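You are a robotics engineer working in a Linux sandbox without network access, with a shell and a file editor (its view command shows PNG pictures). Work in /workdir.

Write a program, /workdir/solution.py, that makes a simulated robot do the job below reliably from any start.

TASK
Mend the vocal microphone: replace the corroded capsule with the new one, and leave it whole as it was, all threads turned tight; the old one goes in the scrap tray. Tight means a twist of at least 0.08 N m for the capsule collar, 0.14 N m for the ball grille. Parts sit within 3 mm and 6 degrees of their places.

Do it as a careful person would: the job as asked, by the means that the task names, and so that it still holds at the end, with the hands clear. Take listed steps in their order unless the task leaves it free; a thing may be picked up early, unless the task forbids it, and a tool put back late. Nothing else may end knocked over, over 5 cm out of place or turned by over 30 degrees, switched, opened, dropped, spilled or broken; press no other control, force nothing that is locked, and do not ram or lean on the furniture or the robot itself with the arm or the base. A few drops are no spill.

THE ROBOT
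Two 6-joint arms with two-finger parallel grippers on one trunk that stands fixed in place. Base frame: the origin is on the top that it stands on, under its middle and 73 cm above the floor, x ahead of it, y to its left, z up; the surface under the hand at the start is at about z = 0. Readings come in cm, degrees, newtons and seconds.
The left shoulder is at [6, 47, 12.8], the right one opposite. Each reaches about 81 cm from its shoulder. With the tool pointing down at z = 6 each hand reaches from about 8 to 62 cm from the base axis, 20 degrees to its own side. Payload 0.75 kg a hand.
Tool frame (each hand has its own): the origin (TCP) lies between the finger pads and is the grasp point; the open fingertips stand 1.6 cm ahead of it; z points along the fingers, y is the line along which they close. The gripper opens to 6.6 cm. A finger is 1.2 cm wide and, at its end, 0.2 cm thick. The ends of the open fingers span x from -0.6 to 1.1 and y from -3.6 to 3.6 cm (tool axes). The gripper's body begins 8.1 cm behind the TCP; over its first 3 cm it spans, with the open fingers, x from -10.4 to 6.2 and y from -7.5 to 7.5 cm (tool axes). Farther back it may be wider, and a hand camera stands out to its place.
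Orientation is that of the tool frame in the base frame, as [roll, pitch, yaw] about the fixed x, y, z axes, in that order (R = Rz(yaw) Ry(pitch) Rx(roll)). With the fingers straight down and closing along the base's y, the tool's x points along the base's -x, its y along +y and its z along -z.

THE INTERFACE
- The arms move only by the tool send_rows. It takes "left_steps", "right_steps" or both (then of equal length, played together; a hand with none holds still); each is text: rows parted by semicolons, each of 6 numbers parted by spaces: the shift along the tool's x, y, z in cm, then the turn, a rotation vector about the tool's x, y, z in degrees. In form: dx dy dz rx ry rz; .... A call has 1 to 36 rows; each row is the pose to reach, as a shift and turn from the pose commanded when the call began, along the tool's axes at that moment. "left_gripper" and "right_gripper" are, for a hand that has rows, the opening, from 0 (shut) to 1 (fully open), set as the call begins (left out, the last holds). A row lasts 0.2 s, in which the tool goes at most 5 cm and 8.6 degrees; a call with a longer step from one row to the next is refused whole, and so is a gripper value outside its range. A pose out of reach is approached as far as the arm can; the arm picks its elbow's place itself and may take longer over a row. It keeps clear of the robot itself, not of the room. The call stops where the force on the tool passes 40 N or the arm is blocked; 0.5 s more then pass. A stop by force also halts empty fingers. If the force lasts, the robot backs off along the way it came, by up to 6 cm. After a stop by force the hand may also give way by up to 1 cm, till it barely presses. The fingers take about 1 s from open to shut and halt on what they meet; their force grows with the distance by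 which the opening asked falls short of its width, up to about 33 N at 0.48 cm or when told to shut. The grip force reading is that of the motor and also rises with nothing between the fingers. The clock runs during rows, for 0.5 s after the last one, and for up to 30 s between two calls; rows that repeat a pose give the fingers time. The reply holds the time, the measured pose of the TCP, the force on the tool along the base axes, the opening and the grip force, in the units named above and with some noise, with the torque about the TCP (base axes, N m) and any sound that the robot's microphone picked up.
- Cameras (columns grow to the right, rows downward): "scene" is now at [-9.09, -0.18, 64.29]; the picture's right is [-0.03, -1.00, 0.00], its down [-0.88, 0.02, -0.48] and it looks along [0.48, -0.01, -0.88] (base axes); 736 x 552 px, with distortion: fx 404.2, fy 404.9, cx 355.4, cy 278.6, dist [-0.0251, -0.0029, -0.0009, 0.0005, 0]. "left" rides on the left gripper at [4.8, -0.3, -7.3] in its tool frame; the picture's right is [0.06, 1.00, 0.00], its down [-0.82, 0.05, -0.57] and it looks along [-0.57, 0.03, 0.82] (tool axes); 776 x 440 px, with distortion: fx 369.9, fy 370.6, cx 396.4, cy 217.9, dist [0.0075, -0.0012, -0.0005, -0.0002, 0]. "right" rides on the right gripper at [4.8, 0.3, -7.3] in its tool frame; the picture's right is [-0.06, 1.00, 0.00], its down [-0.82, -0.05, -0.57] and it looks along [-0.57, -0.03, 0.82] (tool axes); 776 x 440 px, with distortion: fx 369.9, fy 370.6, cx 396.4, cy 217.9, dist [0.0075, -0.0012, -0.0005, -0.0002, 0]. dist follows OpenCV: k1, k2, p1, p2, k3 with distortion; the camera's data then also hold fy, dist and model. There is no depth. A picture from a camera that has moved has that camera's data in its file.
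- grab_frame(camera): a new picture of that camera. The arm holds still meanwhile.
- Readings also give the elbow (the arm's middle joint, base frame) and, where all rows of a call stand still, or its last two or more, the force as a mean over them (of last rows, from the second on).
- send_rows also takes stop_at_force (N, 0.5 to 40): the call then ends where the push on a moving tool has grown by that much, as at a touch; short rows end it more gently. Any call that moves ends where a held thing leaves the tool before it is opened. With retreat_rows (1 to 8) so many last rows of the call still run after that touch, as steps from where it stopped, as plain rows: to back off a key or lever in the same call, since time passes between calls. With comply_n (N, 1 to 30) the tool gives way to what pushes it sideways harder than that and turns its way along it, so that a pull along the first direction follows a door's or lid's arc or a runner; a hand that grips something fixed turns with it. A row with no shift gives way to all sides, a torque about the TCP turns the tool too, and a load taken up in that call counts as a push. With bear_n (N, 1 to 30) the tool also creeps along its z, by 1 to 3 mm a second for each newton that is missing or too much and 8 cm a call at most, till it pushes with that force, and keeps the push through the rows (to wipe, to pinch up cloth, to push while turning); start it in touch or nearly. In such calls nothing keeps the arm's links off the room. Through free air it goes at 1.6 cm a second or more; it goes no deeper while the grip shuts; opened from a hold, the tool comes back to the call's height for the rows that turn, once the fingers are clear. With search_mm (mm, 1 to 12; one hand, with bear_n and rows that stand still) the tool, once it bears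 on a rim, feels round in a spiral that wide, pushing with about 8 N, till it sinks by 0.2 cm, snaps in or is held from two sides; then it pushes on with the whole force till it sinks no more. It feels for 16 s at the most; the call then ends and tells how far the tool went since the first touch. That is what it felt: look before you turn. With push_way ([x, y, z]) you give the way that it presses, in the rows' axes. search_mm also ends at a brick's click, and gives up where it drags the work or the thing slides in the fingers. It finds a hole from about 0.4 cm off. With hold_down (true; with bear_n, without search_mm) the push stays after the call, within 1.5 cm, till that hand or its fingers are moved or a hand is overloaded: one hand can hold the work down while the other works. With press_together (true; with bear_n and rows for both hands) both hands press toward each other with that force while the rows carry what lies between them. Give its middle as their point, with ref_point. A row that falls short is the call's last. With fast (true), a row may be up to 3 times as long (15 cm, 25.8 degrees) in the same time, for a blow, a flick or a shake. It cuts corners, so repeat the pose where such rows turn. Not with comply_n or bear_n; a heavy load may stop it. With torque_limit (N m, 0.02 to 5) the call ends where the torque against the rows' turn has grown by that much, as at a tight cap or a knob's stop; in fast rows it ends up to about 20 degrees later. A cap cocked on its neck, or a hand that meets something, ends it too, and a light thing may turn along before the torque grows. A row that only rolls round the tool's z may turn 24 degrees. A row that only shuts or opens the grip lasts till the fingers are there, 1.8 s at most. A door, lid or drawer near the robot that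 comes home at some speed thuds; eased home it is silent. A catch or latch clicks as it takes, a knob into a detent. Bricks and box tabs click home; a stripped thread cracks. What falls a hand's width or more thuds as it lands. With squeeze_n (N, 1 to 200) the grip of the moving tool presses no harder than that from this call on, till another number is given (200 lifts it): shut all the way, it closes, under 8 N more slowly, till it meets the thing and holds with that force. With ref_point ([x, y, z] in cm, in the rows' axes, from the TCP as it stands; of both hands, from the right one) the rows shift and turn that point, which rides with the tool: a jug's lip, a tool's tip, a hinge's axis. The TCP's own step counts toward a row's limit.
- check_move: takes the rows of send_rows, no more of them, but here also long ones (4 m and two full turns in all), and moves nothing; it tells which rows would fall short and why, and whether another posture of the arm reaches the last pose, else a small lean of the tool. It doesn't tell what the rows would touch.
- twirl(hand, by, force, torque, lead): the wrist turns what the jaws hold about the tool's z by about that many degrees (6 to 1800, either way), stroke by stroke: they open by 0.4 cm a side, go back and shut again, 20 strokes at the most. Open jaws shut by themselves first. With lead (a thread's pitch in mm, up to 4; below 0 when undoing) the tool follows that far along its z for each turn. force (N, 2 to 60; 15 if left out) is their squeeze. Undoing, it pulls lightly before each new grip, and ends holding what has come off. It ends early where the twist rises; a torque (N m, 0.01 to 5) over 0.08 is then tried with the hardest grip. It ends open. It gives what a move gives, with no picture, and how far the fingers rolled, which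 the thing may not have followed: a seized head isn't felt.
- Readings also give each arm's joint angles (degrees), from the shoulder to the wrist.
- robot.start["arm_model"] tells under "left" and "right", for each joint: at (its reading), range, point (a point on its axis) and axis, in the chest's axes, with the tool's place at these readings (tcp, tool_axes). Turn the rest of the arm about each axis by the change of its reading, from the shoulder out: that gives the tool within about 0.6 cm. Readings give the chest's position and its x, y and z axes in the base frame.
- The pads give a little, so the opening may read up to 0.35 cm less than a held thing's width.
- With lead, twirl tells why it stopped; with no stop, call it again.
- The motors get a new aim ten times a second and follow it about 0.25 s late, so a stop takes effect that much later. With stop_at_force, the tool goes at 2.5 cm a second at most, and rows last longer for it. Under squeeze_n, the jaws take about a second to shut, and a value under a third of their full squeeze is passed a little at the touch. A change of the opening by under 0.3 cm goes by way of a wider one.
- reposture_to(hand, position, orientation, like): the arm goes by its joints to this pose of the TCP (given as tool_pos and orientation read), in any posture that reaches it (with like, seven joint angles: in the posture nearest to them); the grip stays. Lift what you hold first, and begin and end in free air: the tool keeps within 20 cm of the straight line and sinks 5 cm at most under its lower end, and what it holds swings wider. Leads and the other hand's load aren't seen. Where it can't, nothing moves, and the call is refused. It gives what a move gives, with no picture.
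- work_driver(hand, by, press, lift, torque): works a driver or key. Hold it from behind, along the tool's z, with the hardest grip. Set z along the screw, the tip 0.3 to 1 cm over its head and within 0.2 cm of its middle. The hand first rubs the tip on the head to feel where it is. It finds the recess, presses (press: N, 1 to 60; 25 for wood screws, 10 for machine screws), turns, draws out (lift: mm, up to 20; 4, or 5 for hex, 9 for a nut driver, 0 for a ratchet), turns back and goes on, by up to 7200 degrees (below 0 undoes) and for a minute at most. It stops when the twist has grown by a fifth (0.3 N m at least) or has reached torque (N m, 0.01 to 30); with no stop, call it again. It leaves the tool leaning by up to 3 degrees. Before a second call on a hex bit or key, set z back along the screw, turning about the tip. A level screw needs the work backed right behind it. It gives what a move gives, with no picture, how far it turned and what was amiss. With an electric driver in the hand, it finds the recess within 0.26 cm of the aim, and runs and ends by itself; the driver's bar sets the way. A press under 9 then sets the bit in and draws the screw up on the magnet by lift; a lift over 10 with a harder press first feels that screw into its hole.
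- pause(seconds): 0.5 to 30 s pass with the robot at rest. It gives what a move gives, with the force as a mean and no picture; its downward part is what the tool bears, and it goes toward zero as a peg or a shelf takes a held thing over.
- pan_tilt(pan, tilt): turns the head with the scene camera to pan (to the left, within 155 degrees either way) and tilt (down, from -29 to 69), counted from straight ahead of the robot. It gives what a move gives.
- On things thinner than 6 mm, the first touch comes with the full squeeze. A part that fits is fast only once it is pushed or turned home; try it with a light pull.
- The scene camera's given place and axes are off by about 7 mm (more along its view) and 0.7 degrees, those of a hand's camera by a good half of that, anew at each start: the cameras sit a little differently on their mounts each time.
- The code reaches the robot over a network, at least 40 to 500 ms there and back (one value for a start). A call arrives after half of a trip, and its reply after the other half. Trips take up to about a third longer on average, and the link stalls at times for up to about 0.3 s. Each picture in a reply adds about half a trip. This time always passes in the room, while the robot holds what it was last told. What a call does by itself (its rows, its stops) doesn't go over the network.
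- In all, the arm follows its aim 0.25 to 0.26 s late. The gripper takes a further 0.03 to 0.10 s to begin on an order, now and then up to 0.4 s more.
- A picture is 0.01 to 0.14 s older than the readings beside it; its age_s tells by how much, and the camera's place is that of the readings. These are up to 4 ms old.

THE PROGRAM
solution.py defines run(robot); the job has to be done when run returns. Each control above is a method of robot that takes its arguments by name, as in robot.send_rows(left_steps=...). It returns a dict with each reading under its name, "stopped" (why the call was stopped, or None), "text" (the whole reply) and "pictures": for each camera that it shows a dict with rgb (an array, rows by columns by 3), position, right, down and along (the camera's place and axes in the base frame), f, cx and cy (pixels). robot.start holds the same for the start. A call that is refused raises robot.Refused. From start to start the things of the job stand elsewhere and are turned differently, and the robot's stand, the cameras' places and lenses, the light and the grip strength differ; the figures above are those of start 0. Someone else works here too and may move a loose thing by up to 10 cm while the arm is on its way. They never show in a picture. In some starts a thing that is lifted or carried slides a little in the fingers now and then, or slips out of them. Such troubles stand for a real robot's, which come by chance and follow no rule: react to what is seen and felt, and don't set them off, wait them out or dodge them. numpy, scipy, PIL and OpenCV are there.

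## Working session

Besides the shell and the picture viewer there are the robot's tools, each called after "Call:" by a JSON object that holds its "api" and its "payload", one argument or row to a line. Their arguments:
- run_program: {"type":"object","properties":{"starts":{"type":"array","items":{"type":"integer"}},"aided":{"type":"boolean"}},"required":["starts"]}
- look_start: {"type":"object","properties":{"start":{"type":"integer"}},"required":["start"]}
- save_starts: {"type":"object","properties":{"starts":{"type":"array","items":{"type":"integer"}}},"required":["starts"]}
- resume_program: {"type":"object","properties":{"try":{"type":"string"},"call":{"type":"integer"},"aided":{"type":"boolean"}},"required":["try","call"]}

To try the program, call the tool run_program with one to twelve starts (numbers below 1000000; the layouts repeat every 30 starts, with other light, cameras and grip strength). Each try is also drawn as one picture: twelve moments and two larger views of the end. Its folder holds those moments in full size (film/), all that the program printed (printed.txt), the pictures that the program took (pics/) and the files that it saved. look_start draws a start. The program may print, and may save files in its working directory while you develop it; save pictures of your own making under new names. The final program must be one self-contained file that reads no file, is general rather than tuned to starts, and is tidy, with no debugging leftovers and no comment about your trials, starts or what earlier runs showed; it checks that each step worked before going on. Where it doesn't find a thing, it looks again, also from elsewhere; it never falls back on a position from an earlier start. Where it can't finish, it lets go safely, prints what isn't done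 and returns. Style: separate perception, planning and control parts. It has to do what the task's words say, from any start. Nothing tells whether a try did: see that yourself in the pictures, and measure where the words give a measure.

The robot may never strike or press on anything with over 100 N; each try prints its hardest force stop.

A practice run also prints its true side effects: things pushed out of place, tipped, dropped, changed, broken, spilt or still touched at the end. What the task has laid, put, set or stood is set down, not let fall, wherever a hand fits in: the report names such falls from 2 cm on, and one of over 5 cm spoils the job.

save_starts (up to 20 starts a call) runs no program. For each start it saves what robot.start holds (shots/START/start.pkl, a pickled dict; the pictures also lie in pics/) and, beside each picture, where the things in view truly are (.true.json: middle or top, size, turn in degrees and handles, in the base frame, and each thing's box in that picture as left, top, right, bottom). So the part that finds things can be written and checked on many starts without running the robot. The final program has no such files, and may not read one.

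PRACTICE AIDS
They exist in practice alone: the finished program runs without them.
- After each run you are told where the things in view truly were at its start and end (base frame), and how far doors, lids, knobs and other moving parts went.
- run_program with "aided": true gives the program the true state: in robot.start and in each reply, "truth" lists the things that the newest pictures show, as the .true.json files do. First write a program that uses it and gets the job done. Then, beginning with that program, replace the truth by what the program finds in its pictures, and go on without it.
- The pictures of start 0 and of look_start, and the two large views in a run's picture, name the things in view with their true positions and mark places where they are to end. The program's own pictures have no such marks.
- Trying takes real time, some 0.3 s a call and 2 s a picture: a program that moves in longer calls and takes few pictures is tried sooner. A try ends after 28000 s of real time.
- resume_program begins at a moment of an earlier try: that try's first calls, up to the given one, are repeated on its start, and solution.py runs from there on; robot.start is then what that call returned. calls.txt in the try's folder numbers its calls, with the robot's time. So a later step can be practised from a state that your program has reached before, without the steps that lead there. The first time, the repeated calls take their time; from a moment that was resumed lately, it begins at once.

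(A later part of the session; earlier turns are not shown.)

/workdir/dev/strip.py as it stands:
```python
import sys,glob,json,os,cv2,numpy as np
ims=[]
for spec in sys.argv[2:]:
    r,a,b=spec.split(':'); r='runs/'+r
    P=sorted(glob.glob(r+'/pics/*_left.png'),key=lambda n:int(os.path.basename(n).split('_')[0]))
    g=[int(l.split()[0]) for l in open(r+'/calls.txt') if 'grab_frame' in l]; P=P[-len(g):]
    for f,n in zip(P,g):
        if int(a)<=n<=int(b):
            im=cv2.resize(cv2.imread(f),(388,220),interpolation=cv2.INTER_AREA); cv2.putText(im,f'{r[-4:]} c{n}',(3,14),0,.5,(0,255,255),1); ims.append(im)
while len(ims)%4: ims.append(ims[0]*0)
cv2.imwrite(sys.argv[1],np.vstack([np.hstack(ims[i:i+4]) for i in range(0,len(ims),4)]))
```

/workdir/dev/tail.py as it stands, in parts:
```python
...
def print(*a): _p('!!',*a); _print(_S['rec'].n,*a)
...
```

Call:
{"api": "run_program", "payload": {
  "starts": [70209,70210,70211,70213,70214,70217,70219,70220,70222,70224,70225,70227],
  "aided": false
}}

```text
start 70209: the program ran to its end; ended at 916 s after 669 calls; force stops 0; side effects: none; picture: runs/045_start70209/film.png
truly, at the start (base frame, cm): new capsule middle [18.0, 25.7, 2.0], turned -86.0 degrees; ball grille middle [14.8, 5.0, 15.1], turned -90.0 degrees; scrap tray top [14.3, -9.2, 0.4], turned -84.0 degrees; diffuser leaflet middle [51.7, -47.0, 13.3], turned -90.0 degrees; extra long block middle [35.8, -30.5, 5.3], turned -91.0 degrees; microphone leaflet middle [41.1, 8.3, 13.3], turned -87.0 degrees; diffuser frame middle [22.3, -47.0, 1.6], turned -90.0 degrees; short block middle [27.8, -30.5, 1.5], turned -91.0 degrees; long block middle [19.8, -30.5, 4.0], turned -83.0 degrees; extra long block middle [27.8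, -22.5, 5.3], turned -85.0 degrees; capsule stand middle [11.8, 18.0, 1.3], turned -90.0 degrees; medium block middle [19.8, -63.5, 2.8], turned -99.0 degrees; short block middle [35.8, -22.5, 1.5], turned -94.0 degrees; long block middle [19.8, -22.5, 4.0], turned -94.0 degrees; short block middle [11.8, -30.5, 1.5], turned -83.0 degrees
truly, at the end (base frame, cm): ball grille middle [14.8, 5.0, 15.1], turned -43.0 degrees; corroded capsule middle [14.6, -9.5, 2.4], turned -90.0 degrees; scrap tray top [14.3, -9.3, 0.4], turned -84.0 degrees; diffuser leaflet middle [51.7, -47.0, 13.3], turned -90.0 degrees; capsule stand middle [11.8, 18.0, 1.3], turned -90.0 degrees; extra long block middle [35.8, -30.5, 5.3], turned -91.0 degrees; microphone leaflet middle [41.1, 8.3, 13.3], turned -87.0 degrees; diffuser frame middle [22.3, -47.0, 1.6], turned -90.0 degrees; short block middle [27.8, -30.5, 1.5], turned -91.0 degrees; long block middle [19.8, -30.5, 4.0], turned -83.0 degrees; extra long block middle [27.8, -22.5, 5.3], turned -85.0 degrees; medium block middle [19.8, -63.5, 2.8], turned -99.0 degrees; short block middle [35.8, -22.5, 1.5], turned -94.0 degrees; scrap tray middle [14.3, -9.3, 1.4], turned -84.0 degrees; long block middle [19.8, -22.5, 4.0], turned -94.0 degrees; short block middle [11.8, -30.5, 1.5], turned -83.0 degrees
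The microphone is mended and the corroded capsule is in the scrap tray.

start 70210: the program ran to its end; ended at 897 s after 710 calls; force stops 0; side effects: none; picture: runs/045_start70210/film.png
truly, at the start (base frame, cm): new capsule middle [27.1, 7.6, 2.0], turned 25.0 degrees; ball grille middle [19.8, 0.0, 15.1], turned -90.0 degrees; scrap tray top [23.1, -12.6, 0.4], turned 138.0 degrees; long block middle [24.8, -35.5, 4.0], turned -83.0 degrees; extra long block middle [40.8, -35.5, 5.3], turned -91.0 degrees; diffuser frame middle [27.3, -52.0, 1.6], turned -90.0 degrees; capsule stand middle [16.8, 13.0, 1.3], turned -90.0 degrees; short block middle [32.8, -35.5, 1.5], turned -91.0 degrees; extra long block middle [32.8, -27.5, 5.3], turned -85.0 degrees; microphone leaflet middle [45.1, -1.8, 13.3], turned -89.0 degrees; long block middle [24.8, -27.5, 4.0], turned -94.0 degrees; short block middle [16.8, -35.5, 1.5], turned -83.0 degrees; diffuser leaflet middle [56.7, -52.0, 13.3], turned -90.0 degrees; medium block middle [24.8, -68.5, 2.8], turned -99.0 degrees; medium block middle [16.8, -27.5, 2.8], turned -88.0 degrees; short block middle [40.8, -27.5, 1.5], turned -94.0 degrees
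truly, at the end (base frame, cm): ball grille middle [19.8, 0.0, 15.1], turned -106.0 degrees; corroded capsule middle [23.5, -8.8, 1.4], turned 44.0 degrees; scrap tray top [23.0, -12.6, 0.4], turned 139.0 degrees; capsule stand middle [16.8, 13.0, 1.3], turned -90.0 degrees; long block middle [24.8, -35.5, 4.0], turned -83.0 degrees; extra long block middle [40.8, -35.5, 5.3], turned -91.0 degrees; diffuser frame middle [27.3, -52.0, 1.6], turned -90.0 degrees; short block middle [32.8, -35.5, 1.5], turned -91.0 degrees; extra long block middle [32.8, -27.5, 5.3], turned -85.0 degrees; long block middle [24.8, -27.5, 4.0], turned -94.0 degrees; short block middle [16.8, -35.5, 1.5], turned -83.0 degrees; diffuser leaflet middle [56.7, -52.0, 13.3], turned -90.0 degrees; medium block middle [24.8, -68.5, 2.8], turned -99.0 degrees; medium block middle [16.8, -27.5, 2.8], turned -88.0 degrees; short block middle [40.8, -27.5, 1.5], turned -94.0 degrees; microphone leaflet middle [45.1, -1.8, 13.3], turned -89.0 degrees
The microphone is mended and the corroded capsule is in the scrap tray.

start 70211: the program ran to its end; ended at 1011 s after 725 calls; force stops 0; side effects: none; picture: runs/045_start70211/film.png
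truly, at the start (base frame, cm): new capsule middle [20.0, 28.4, 2.0], turned -58.0 degrees; ball grille middle [19.8, 10.0, 15.1], turned -90.0 degrees; scrap tray top [28.5, 10.7, 0.4], turned 89.0 degrees; diffuser frame middle [27.3, -42.0, 1.6], turned -90.0 degrees; medium block middle [24.8, -58.5, 2.8], turned -99.0 degrees; microphone leaflet middle [47.3, 18.7, 13.3], turned -84.0 degrees; capsule stand middle [16.8, 23.0, 1.3], turned -90.0 degrees; diffuser leaflet middle [56.7, -42.0, 13.3], turned -90.0 degrees; long block middle [24.8, -25.5, 4.0], turned -83.0 degrees; extra long block middle [40.8, -25.5, 5.3], turned -91.0 degrees; scrap tray middle [28.5, 10.7, 1.4], turned 89.0 degrees; short block middle [32.8, -25.5, 1.5], turned -91.0 degrees; short block middle [16.8, -25.5, 1.5], turned -83.0 degrees; extra long block middle [32.8, -17.5, 5.3], turned -85.0 degrees; long block middle [24.8, -17.5, 4.0], turned -94.0 degrees; medium block middle [16.8, -17.5, 2.8], turned -88.0 degrees
truly, at the end (base frame, cm): ball grille middle [19.8, 10.0, 15.1], turned -15.0 degrees; corroded capsule middle [28.4, 10.6, 2.4], turned -59.0 degrees; scrap tray top [28.6, 10.6, 0.4], turned 90.0 degrees; capsule stand middle [16.8, 23.0, 1.3], turned -90.0 degrees; scrap tray middle [28.6, 10.6, 1.4], turned 90.0 degrees; diffuser frame middle [27.3, -42.0, 1.6], turned -90.0 degrees; medium block middle [24.8, -58.5, 2.8], turned -99.0 degrees; microphone leaflet middle [47.3, 18.7, 13.3], turned -84.0 degrees; diffuser leaflet middle [56.7, -42.0, 13.3], turned -90.0 degrees; long block middle [24.8, -25.5, 4.0], turned -83.0 degrees; extra long block middle [40.8, -25.5, 5.3], turned -91.0 degrees; short block middle [32.8, -25.5, 1.5], turned -91.0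 degrees; short block middle [16.8, -25.5, 1.5], turned -83.0 degrees; extra long block middle [32.8, -17.5, 5.3], turned -85.0 degrees; long block middle [24.8, -17.5, 4.0], turned -94.0 degrees; medium block middle [16.8, -17.5, 2.8], turned -88.0 degrees
Setback: the new capsule isn't where it was
The microphone is mended and the corroded capsule is in the scrap tray.

start 70213: the program ran to its end; ended at 915 s after 729 calls; force stops 0; side effects: none; picture: runs/045_start70213/film.png
truly, at the start (base frame, cm): new capsule middle [27.4, 10.5, 2.0], turned -162.0 degrees; ball grille middle [19.8, 0.0, 15.1], turned -90.0 degrees; scrap tray top [18.8, -12.5, 0.4], turned -81.0 degrees; extra long block middle [40.8, -35.5, 5.3], turned -91.0 degrees; diffuser leaflet middle [56.7, -52.0, 13.3], turned -90.0 degrees; capsule stand middle [16.8, 13.0, 1.3], turned -90.0 degrees; microphone leaflet middle [44.7, -1.0, 13.3], turned -95.0 degrees; short block middle [32.8, -35.5, 1.5], turned -91.0 degrees; diffuser frame middle [27.3, -52.0, 1.6], turned -90.0 degrees; long block middle [24.8, -35.5, 4.0], turned -83.0 degrees; extra long block middle [32.8, -27.5, 5.3], turned -85.0 degrees; short block middle [40.8, -27.5, 1.5], turned -94.0 degrees; long block middle [24.8, -27.5, 4.0], turned -94.0 degrees; short block middle [16.8, -35.5, 1.5], turned -83.0 degrees; scrap tray middle [18.8, -12.5, 1.4], turned -81.0 degrees; medium block middle [16.8, -27.5, 2.8], turned -88.0 degrees
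truly, at the end (base frame, cm): ball grille middle [19.8, 0.0, 15.1], turned 179.0 degrees; corroded capsule middle [18.4, -9.9, 1.4], turned 170.0 degrees; scrap tray top [18.8, -12.6, 0.4], turned -81.0 degrees; capsule stand middle [16.8, 13.0, 1.3], turned -90.0 degrees; extra long block middle [40.8, -35.5, 5.3], turned -91.0 degrees; diffuser leaflet middle [56.7, -52.0, 13.3], turned -90.0 degrees; short block middle [32.8, -35.5, 1.5], turned -91.0 degrees; diffuser frame middle [27.3, -52.0, 1.6], turned -90.0 degrees; long block middle [24.8, -35.5, 4.0], turned -83.0 degrees; extra long block middle [32.8, -27.5, 5.3], turned -85.0 degrees; short block middle [40.8, -27.5, 1.5], turned -94.0 degrees; long block middle [24.8, -27.5, 4.0], turned -94.0 degrees; medium block middle [24.8, -68.5, 2.8], turned -99.0 degrees; short block middle [16.8, -35.5, 1.5], turned -83.0 degrees; microphone leaflet middle [44.7, -1.0, 13.3], turned -95.0 degrees; medium block middle [16.8, -27.5, 2.8], turned -88.0 degrees
The microphone is mended and the corroded capsule is in the scrap tray.

start 70214: the program ran to its end; ended at 888 s after 674 calls; force stops 0; side effects: none; picture: runs/045_start70214/film.png
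truly, at the start (base frame, cm): new capsule middle [9.4, 25.0, 2.0], turned 157.0 degrees; ball grille middle [14.8, 5.0, 15.1], turned -90.0 degrees; diffuser leaflet middle [51.7, -47.0, 13.3], turned -90.0 degrees; extra long block middle [35.8, -30.5, 5.3], turned -91.0 degrees; diffuser frame middle [22.3, -47.0, 1.6], turned -90.0 degrees; short block middle [27.8, -30.5, 1.5], turned -91.0 degrees; microphone leaflet middle [48.0, 12.9, 13.3], turned -79.0 degrees; long block middle [19.8, -30.5, 4.0], turned -83.0 degrees; extra long block middle [27.8, -22.5, 5.3], turned -85.0 degrees; short block middle [35.8, -22.5, 1.5], turned -94.0 degrees; capsule stand middle [11.8, 18.0, 1.3], turned -90.0 degrees; long block middle [19.8, -22.5, 4.0], turned -94.0 degrees; short block middle [11.8, -30.5, 1.5], turned -83.0 degrees; scrap tray middle [24.6, 3.0, 1.4], turned -37.0 degrees
truly, at the end (base frame, cm): ball grille middle [14.8, 5.0, 15.1], turned -56.0 degrees; corroded capsule middle [24.7, 3.0, 2.4], turned -75.0 degrees; scrap tray top [24.7, 3.0, 0.4], turned -37.0 degrees; diffuser leaflet middle [51.7, -47.0, 13.3], turned -90.0 degrees; capsule stand middle [11.8, 18.0, 1.3], turned -90.0 degrees; extra long block middle [35.8, -30.5, 5.3], turned -91.0 degrees; scrap tray middle [24.7, 3.0, 1.4], turned -37.0 degrees; diffuser frame middle [22.3, -47.0, 1.6], turned -90.0 degrees; short block middle [27.8, -30.5, 1.5], turned -91.0 degrees; microphone leaflet middle [48.0, 12.9, 13.3], turned -79.0 degrees; long block middle [19.8, -30.5, 4.0], turned -83.0 degrees; extra long block middle [27.8, -22.5, 5.3], turned -85.0 degrees; short block middle [35.8, -22.5, 1.5], turned -94.0 degrees; long block middle [19.8, -22.5, 4.0], turned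 -94.0 degrees; short block middle [11.8, -30.5, 1.5], turned -83.0 degrees
The microphone is mended and the corroded capsule is in the scrap tray.

start 70217: the program ran to its end; ended at 1020 s after 746 calls; force stops 0; side effects: none; picture: runs/045_start70217/film.png
truly, at the start (base frame, cm): new capsule middle [9.1, 12.7, 1.0], turned 172.0 degrees; ball grille middle [19.8, 10.0, 15.1], turned -90.0 degrees; scrap tray top [18.2, -5.3, 0.4], turned -91.0 degrees; diffuser frame middle [27.3, -42.0, 1.6], turned -90.0 degrees; medium block middle [24.8, -58.5, 2.8], turned -99.0 degrees; diffuser leaflet middle [56.7, -42.0, 13.3], turned -90.0 degrees; long block middle [24.8, -25.5, 4.0], turned -83.0 degrees; extra long block middle [40.8, -25.5, 5.3], turned -91.0 degrees; short block middle [32.8, -25.5, 1.5], turned -91.0 degrees; microphone leaflet middle [49.5, 13.0, 13.3], turned -80.0 degrees; short block middle [16.8, -25.5, 1.5], turned -83.0 degrees; extra long block middle [32.8, -17.5, 5.3], turned -85.0 degrees; long block middle [24.8, -17.5, 4.0], turned -94.0 degrees; capsule stand middle [9.8, 20.1, 1.3], turned -93.0 degrees; medium block middle [16.8, -17.5, 2.8], turned -88.0 degrees; short block middle [40.8, -17.5, 1.5], turned -94.0 degrees
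truly, at the end (base frame, cm): ball grille middle [19.8, 10.0, 15.1], turned -13.0 degrees; corroded capsule middle [18.3, -5.5, 2.4], turned -90.0 degrees; scrap tray top [18.2, -5.3, 0.4], turned -91.0 degrees; capsule stand middle [9.8, 20.1, 1.3], turned -93.0 degrees; diffuser frame middle [27.3, -42.0, 1.6], turned -90.0 degrees; medium block middle [24.8, -58.5, 2.8], turned -99.0 degrees; microphone leaflet middle [49.5, 13.0, 13.3], turned -80.0 degrees; diffuser leaflet middle [56.7, -42.0, 13.3], turned -90.0 degrees; scrap tray middle [18.2, -5.3, 1.4], turned -91.0 degrees; long block middle [24.8, -25.5, 4.0], turned -83.0 degrees; extra long block middle [40.8, -25.5, 5.3], turned -91.0 degrees; short block middle [32.8, -25.5, 1.5], turned -91.0 degrees; short block middle [16.8, -25.5, 1.5], turned -83.0 degrees; extra long block middle [32.8, -17.5, 5.3], turned -85.0 degrees; long block middle [24.8, -17.5, 4.0], turned -94.0 degrees; medium block middle [16.8, -17.5, 2.8], turned -88.0 degrees
The microphone is mended and the corroded capsule is in the scrap tray.

start 70219: the program ran to its end; ended at 1736 s after 631 calls; force stops 0; side effects: none; picture: runs/045_start70219/film.png
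truly, at the start (base frame, cm): new capsule middle [15.2, 32.3, 2.0], turned -10.0 degrees; ball grille middle [19.8, 10.0, 15.1], turned -90.0 degrees; scrap tray top [13.5, 0.6, 0.4], turned -125.0 degrees; diffuser frame middle [27.3, -42.0, 1.6], turned -90.0 degrees; medium block middle [24.8, -58.5, 2.8], turned -99.0 degrees; capsule stand middle [16.8, 23.0, 1.3], turned -90.0 degrees; diffuser leaflet middle [56.7, -42.0, 13.3], turned -90.0 degrees; long block middle [24.8, -25.5, 4.0], turned -83.0 degrees; extra long block middle [40.8, -25.5, 5.3], turned -91.0 degrees; short block middle [32.8, -25.5, 1.5], turned -91.0 degrees; short block middle [16.8, -25.5, 1.5], turned -83.0 degrees; extra long block middle [32.8, -17.5, 5.3], turned -85.0 degrees; long block middle [24.8, -17.5, 4.0], turned -94.0 degrees; microphone leaflet middle [53.3, 11.0, 13.3], turned -82.0 degrees; medium block middle [16.8, -17.5, 2.8], turned -88.0 degrees; short block middle [40.8, -17.5, 1.5], turned -94.0 degrees
truly, at the end (base frame, cm): pop filter middle [8.3, 17.1, 1.5], turned -105.0 degrees; new capsule middle [19.8, 10.0, 14.5], turned -24.0 degrees; capsule collar middle [23.4, 28.0, 0.7], turned 29.0 degrees; ball grille middle [32.4, 13.0, 2.9], turned 15.0 degrees; corroded capsule middle [14.9, 3.1, 1.4], turned -26.0 degrees; scrap tray top [13.5, 0.9, 0.4], turned -123.0 degrees; scrap tray middle [13.5, 0.9, 1.4], turned -123.0 degrees; capsule stand middle [16.8, 23.0, 1.3], turned -90.0 degrees; diffuser frame middle [27.3, -42.0, 1.6], turned -90.0 degrees; medium block middle [24.8, -58.5, 2.8], turned -99.0 degrees; diffuser leaflet middle [56.7, -42.0, 13.3], turned -90.0 degrees; long block middle [24.8, -25.5, 4.0], turned -83.0 degrees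; extra long block middle [40.8, -25.5, 5.3], turned -91.0 degrees; medium block middle [16.8, -17.5, 2.8], turned -88.0 degrees; short block middle [32.8, -25.5, 1.5], turned -91.0 degrees; short block middle [16.8, -25.5, 1.5], turned -83.0 degrees
Setback: the fingers didn't close on the capsule collar
Setback: the fingers met something beside the capsule collar
Setback: the capsule collar can't be reached
Setback: the capsule collar can't be reached
Setback: the table can't be looked over
Setback: the table can't be looked over
Setback: the table can't be looked over
Setback: the table can't be looked over
Setback: the table can't be looked over
Setback: the table can't be looked over
Setback: the table can't be looked over
Setback: the table can't be looked over
Setback: the table can't be looked over
Setback: the table can't be looked over
Setback: the table can't be looked over
Setback: the table can't be looked over
Setback: the table can't be looked over
Setback: the table can't be looked over
Setback: the table can't be looked over
Setback: the table can't be looked over
Setback: the table can't be looked over
Setback: the table can't be looked over
Setback: the table can't be looked over
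Setback: the table can't be looked over
Setback: the table can't be looked over
Setback: the table can't be looked over
Setback: the table can't be looked over
Setback: the table can't be looked over
Setback: the table can't be looked over
Setback: the table can't be looked over
Not done: the capsule collar isn't fitted; the pop filter isn't fitted; the ball grille isn't fitted

start 70220: the program ran to its end; ended at 886 s after 692 calls; force stops 0; side effects: none; picture: runs/045_start70220/film.png
truly, at the start (base frame, cm): new capsule middle [20.0, 7.1, 2.0], turned 12.0 degrees; ball grille middle [19.8, 0.0, 15.1], turned -90.0 degrees; scrap tray top [18.1, -12.4, 0.4], turned -107.0 degrees; extra long block middle [40.8, -35.5, 5.3], turned -91.0 degrees; diffuser leaflet middle [56.7, -52.0, 13.3], turned -90.0 degrees; microphone leaflet middle [47.1, 9.6, 13.3], turned -94.0 degrees; short block middle [32.8, -35.5, 1.5], turned -91.0 degrees; capsule stand middle [16.8, 13.0, 1.3], turned -90.0 degrees; diffuser frame middle [27.3, -52.0, 1.6], turned -90.0 degrees; long block middle [24.8, -35.5, 4.0], turned -83.0 degrees; extra long block middle [32.8, -27.5, 5.3], turned -85.0 degrees; short block middle [40.8, -27.5, 1.5], turned -94.0 degrees; long block middle [24.8, -27.5, 4.0], turned -94.0 degrees; scrap tray middle [18.1, -12.4, 1.4], turned -107.0 degrees; medium block middle [24.8, -68.5, 2.8], turned -99.0 degrees; short block middle [16.8, -35.5, 1.5], turned -83.0 degrees
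truly, at the end (base frame, cm): ball grille middle [19.8, 0.0, 15.1], turned -2.0 degrees; corroded capsule middle [17.7, -9.6, 1.4], turned 167.0 degrees; scrap tray top [18.1, -12.5, 0.4], turned -107.0 degrees; capsule stand middle [16.8, 13.0, 1.3], turned -90.0 degrees; extra long block middle [40.8, -35.5, 5.3], turned -91.0 degrees; diffuser leaflet middle [56.7, -52.0, 13.3], turned -90.0 degrees; short block middle [32.8, -35.5, 1.5], turned -91.0 degrees; diffuser frame middle [27.3, -52.0, 1.6], turned -90.0 degrees; long block middle [24.8, -35.5, 4.0], turned -83.0 degrees; extra long block middle [32.8, -27.5, 5.3], turned -85.0 degrees; short block middle [40.8, -27.5, 1.5], turned -94.0 degrees; long block middle [24.8, -27.5, 4.0], turned -94.0 degrees; microphone leaflet middle [47.1, 9.6, 13.3], turned -94.0 degrees; medium block middle [24.8, -68.5, 2.8], turned -99.0 degrees; short block middle [16.8, -35.5, 1.5], turned -83.0 degrees; medium block middle [16.8, -27.5, 2.8], turned -88.0 degrees
The microphone is mended and the corroded capsule is in the scrap tray.

start 70222: the program ran to its end; ended at 991 s after 694 calls; force stops 0; side effects: none; picture: runs/045_start70222/film.png
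truly, at the start (base frame, cm): new capsule middle [24.3, 7.5, 1.0], turned 17.0 degrees; ball grille middle [19.8, 0.0, 15.1], turned -90.0 degrees; scrap tray top [23.6, -17.1, 0.4], turned -69.0 degrees; extra long block middle [40.8, -35.5, 5.3], turned -91.0 degrees; diffuser leaflet middle [56.7, -52.0, 13.3], turned -90.0 degrees; capsule stand middle [16.8, 13.0, 1.3], turned -90.0 degrees; short block middle [32.8, -35.5, 1.5], turned -91.0 degrees; diffuser frame middle [27.3, -52.0, 1.6], turned -90.0 degrees; long block middle [24.8, -35.5, 4.0], turned -83.0 degrees; microphone leaflet middle [50.6, 9.2, 13.3], turned -75.0 degrees; extra long block middle [32.8, -27.5, 5.3], turned -85.0 degrees; short block middle [40.8, -27.5, 1.5], turned -94.0 degrees; long block middle [24.8, -27.5, 4.0], turned -94.0 degrees; medium block middle [24.8, -68.5, 2.8], turned -99.0 degrees; short block middle [16.8, -35.5, 1.5], turned -83.0 degrees; scrap tray middle [23.6, -17.1, 1.4], turned -69.0 degrees
truly, at the end (base frame, cm): ball grille middle [19.8, 0.0, 15.1], turned -3.0 degrees; corroded capsule middle [24.1, -16.3, 1.4], turned 27.0 degrees; scrap tray top [23.7, -17.2, 0.4], turned -68.0 degrees; capsule stand middle [16.8, 13.0, 1.3], turned -90.0 degrees; extra long block middle [40.8, -35.5, 5.3], turned -91.0 degrees; diffuser leaflet middle [56.7, -52.0, 13.3], turned -90.0 degrees; short block middle [32.8, -35.5, 1.5], turned -91.0 degrees; diffuser frame middle [27.3, -52.0, 1.6], turned -90.0 degrees; long block middle [24.8, -35.5, 4.0], turned -83.0 degrees; extra long block middle [32.8, -27.5, 5.3], turned -85.0 degrees; short block middle [40.8, -27.5, 1.5], turned -94.0 degrees; long block middle [24.8, -27.5, 4.0], turned -94.0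 degrees; medium block middle [24.8, -68.5, 2.8], turned -99.0 degrees; short block middle [16.8, -35.5, 1.5], turned -83.0 degrees; microphone leaflet middle [50.6, 9.2, 13.3], turned -75.0 degrees; medium block middle [16.8, -27.5, 2.8], turned -88.0 degrees
The microphone is mended and the corroded capsule is in the scrap tray.

start 70224: the program ran to its end; ended at 1060 s after 721 calls; force stops 0; side effects: none; picture: runs/045_start70224/film.png
truly, at the start (base frame, cm): new capsule middle [27.1, 11.2, 2.0], turned 70.0 degrees; ball grille middle [19.8, 0.0, 15.1], turned -90.0 degrees; scrap tray top [25.5, -13.3, 0.4], turned -63.0 degrees; extra long block middle [40.8, -35.5, 5.3], turned -91.0 degrees; diffuser leaflet middle [56.7, -52.0, 13.3], turned -90.0 degrees; capsule stand middle [16.8, 13.0, 1.3], turned -90.0 degrees; microphone leaflet middle [48.8, 7.0, 13.3], turned -91.0 degrees; short block middle [32.8, -35.5, 1.5], turned -91.0 degrees; diffuser frame middle [27.3, -52.0, 1.6], turned -90.0 degrees; long block middle [24.8, -35.5, 4.0], turned -83.0 degrees; extra long block middle [32.8, -27.5, 5.3], turned -85.0 degrees; short block middle [40.8, -27.5, 1.5], turned -94.0 degrees; long block middle [24.8, -27.5, 4.0], turned -94.0 degrees; medium block middle [24.8, -68.5, 2.8], turned -99.0 degrees; short block middle [16.8, -35.5, 1.5], turned -83.0 degrees; scrap tray middle [25.5, -13.3, 1.4], turned -63.0 degrees
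truly, at the end (base frame, cm): ball grille middle [19.8, 0.0, 15.1], turned 3.0 degrees; corroded capsule middle [25.7, -11.1, 1.4], turned 30.0 degrees; scrap tray top [25.5, -13.2, 0.4], turned -63.0 degrees; capsule stand middle [16.8, 13.0, 1.3], turned -90.0 degrees; extra long block middle [40.8, -35.5, 5.3], turned -91.0 degrees; diffuser leaflet middle [56.7, -52.0, 13.3], turned -90.0 degrees; short block middle [32.8, -35.5, 1.5], turned -91.0 degrees; diffuser frame middle [27.3, -52.0, 1.6], turned -90.0 degrees; long block middle [24.8, -35.5, 4.0], turned -83.0 degrees; extra long block middle [32.8, -27.5, 5.3], turned -85.0 degrees; short block middle [40.8, -27.5, 1.5], turned -94.0 degrees; long block middle [24.8, -27.5, 4.0], turned -94.0 degrees; medium block middle [24.8, -68.5, 2.8], turned -99.0 degrees; short block middle [16.8, -35.5, 1.5], turned -83.0 degrees; microphone leaflet middle [48.8, 7.0, 13.3], turned -91.0 degrees; medium block middle [16.8, -27.5, 2.8], turned -88.0 degrees
The microphone is mended and the corroded capsule is in the scrap tray.

start 70225: the program ran to its end; ended at 988 s after 698 calls; force stops 0; side effects: none; picture: runs/045_start70225/film.png
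truly, at the start (base frame, cm): new capsule middle [12.5, 0.0, 2.0], turned -77.0 degrees; ball grille middle [14.8, 5.0, 15.1], turned -90.0 degrees; scrap tray top [15.7, -12.2, 0.4], turned -98.0 degrees; diffuser leaflet middle [51.7, -47.0, 13.3], turned -90.0 degrees; microphone leaflet middle [40.5, 13.9, 13.3], turned -86.0 degrees; extra long block middle [35.8, -30.5, 5.3], turned -91.0 degrees; capsule stand middle [11.8, 18.0, 1.3], turned -90.0 degrees; diffuser frame middle [22.3, -47.0, 1.6], turned -90.0 degrees; short block middle [27.8, -30.5, 1.5], turned -91.0 degrees; long block middle [19.8, -30.5, 4.0], turned -83.0 degrees; extra long block middle [27.8, -22.5, 5.3], turned -85.0 degrees; short block middle [35.8, -22.5, 1.5], turned -94.0 degrees; scrap tray middle [15.7, -12.2, 1.4], turned -98.0 degrees; long block middle [19.8, -22.5, 4.0], turned -94.0 degrees; short block middle [11.8, -30.5, 1.5], turned -83.0 degrees
truly, at the end (base frame, cm): ball grille middle [14.8, 5.0, 15.1], turned -42.0 degrees; corroded capsule middle [15.1, -9.5, 1.4], turned 169.0 degrees; scrap tray top [15.7, -12.2, 0.4], turned -98.0 degrees; diffuser leaflet middle [51.7, -47.0, 13.3], turned -90.0 degrees; capsule stand middle [11.8, 18.0, 1.3], turned -90.0 degrees; microphone leaflet middle [40.5, 13.9, 13.3], turned -86.0 degrees; extra long block middle [35.8, -30.5, 5.3], turned -91.0 degrees; diffuser frame middle [22.3, -47.0, 1.6], turned -90.0 degrees; short block middle [27.8, -30.5, 1.5], turned -91.0 degrees; long block middle [19.8, -30.5, 4.0], turned -83.0 degrees; extra long block middle [27.8, -22.5, 5.3], turned -85.0 degrees; short block middle [35.8, -22.5, 1.5], turned -94.0 degrees; long block middle [19.8, -22.5, 4.0], turned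 -94.0 degrees; scrap tray middle [15.7, -12.2, 1.4], turned -98.0 degrees; short block middle [11.8, -30.5, 1.5], turned -83.0 degrees
The microphone is mended and the corroded capsule is in the scrap tray.

start 70227: the program ran to its end; ended at 1005 s after 680 calls; force stops 0; side effects: none; picture: runs/045_start70227/film.png
truly, at the start (base frame, cm): new capsule middle [18.7, 18.6, 2.0], turned 150.0 degrees; ball grille middle [19.8, 10.0, 15.1], turned -90.0 degrees; scrap tray top [12.7, -2.4, 0.4], turned -86.0 degrees; diffuser frame middle [27.3, -42.0, 1.6], turned -90.0 degrees; medium block middle [24.8, -58.5, 2.8], turned -99.0 degrees; diffuser leaflet middle [56.7, -42.0, 13.3], turned -90.0 degrees; long block middle [24.8, -25.5, 4.0], turned -83.0 degrees; extra long block middle [40.8, -25.5, 5.3], turned -91.0 degrees; short block middle [32.8, -25.5, 1.5], turned -91.0 degrees; short block middle [16.8, -25.5, 1.5], turned -83.0 degrees; extra long block middle [32.8, -17.5, 5.3], turned -85.0 degrees; long block middle [24.8, -17.5, 4.0], turned -94.0 degrees; capsule stand middle [22.3, 21.4, 1.3], turned -78.0 degrees; medium block middle [16.8, -17.5, 2.8], turned -88.0 degrees; short block middle [40.8, -17.5, 1.5], turned -94.0 degrees; microphone leaflet middle [46.3, 12.5, 13.3], turned -102.0 degrees
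truly, at the end (base frame, cm): ball grille middle [19.8, 10.0, 15.1], turned 179.0 degrees; corroded capsule middle [12.7, -2.4, 2.4], turned -90.0 degrees; scrap tray top [12.7, -2.6, 0.4], turned -86.0 degrees; capsule stand middle [22.3, 21.4, 1.3], turned -78.0 degrees; diffuser frame middle [27.3, -42.0, 1.6], turned -90.0 degrees; medium block middle [24.8, -58.5, 2.8], turned -99.0 degrees; scrap tray middle [12.7, -2.6, 1.4], turned -86.0 degrees; microphone leaflet middle [46.3, 12.5, 13.3], turned -102.0 degrees; diffuser leaflet middle [56.7, -42.0, 13.3], turned -90.0 degrees; long block middle [24.8, -25.5, 4.0], turned -83.0 degrees; extra long block middle [40.8, -25.5, 5.3], turned -91.0 degrees; short block middle [32.8, -25.5, 1.5], turned -91.0 degrees; short block middle [16.8, -25.5, 1.5], turned -83.0 degrees; extra long block middle [32.8, -17.5, 5.3], turned -85.0 degrees; long block middle [24.8, -17.5, 4.0], turned -94.0 degrees; medium block middle [16.8, -17.5, 2.8], turned -88.0 degrees
The microphone is mended and the corroded capsule is in the scrap tray.
```

```bash
cd /workdir; grep -n pause runs/045_start70219/calls.txt | head -8; python3 dev/strip.py dev/s1.png 045_start70219:350:640; python3 -c "
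import cv2;print(cv2.imread('dev/s1.png').shape)"
```

```text
375:375 487.4 s pause
418:418 583.9 s pause
433:433 620.1 s pause
551:551 904.5 s pause
554:554 927.8 s pause
557:557 951.1 s pause
560:560 978.6 s pause
563:563 1009.9 s pause
(3740, 1552, 3)
```

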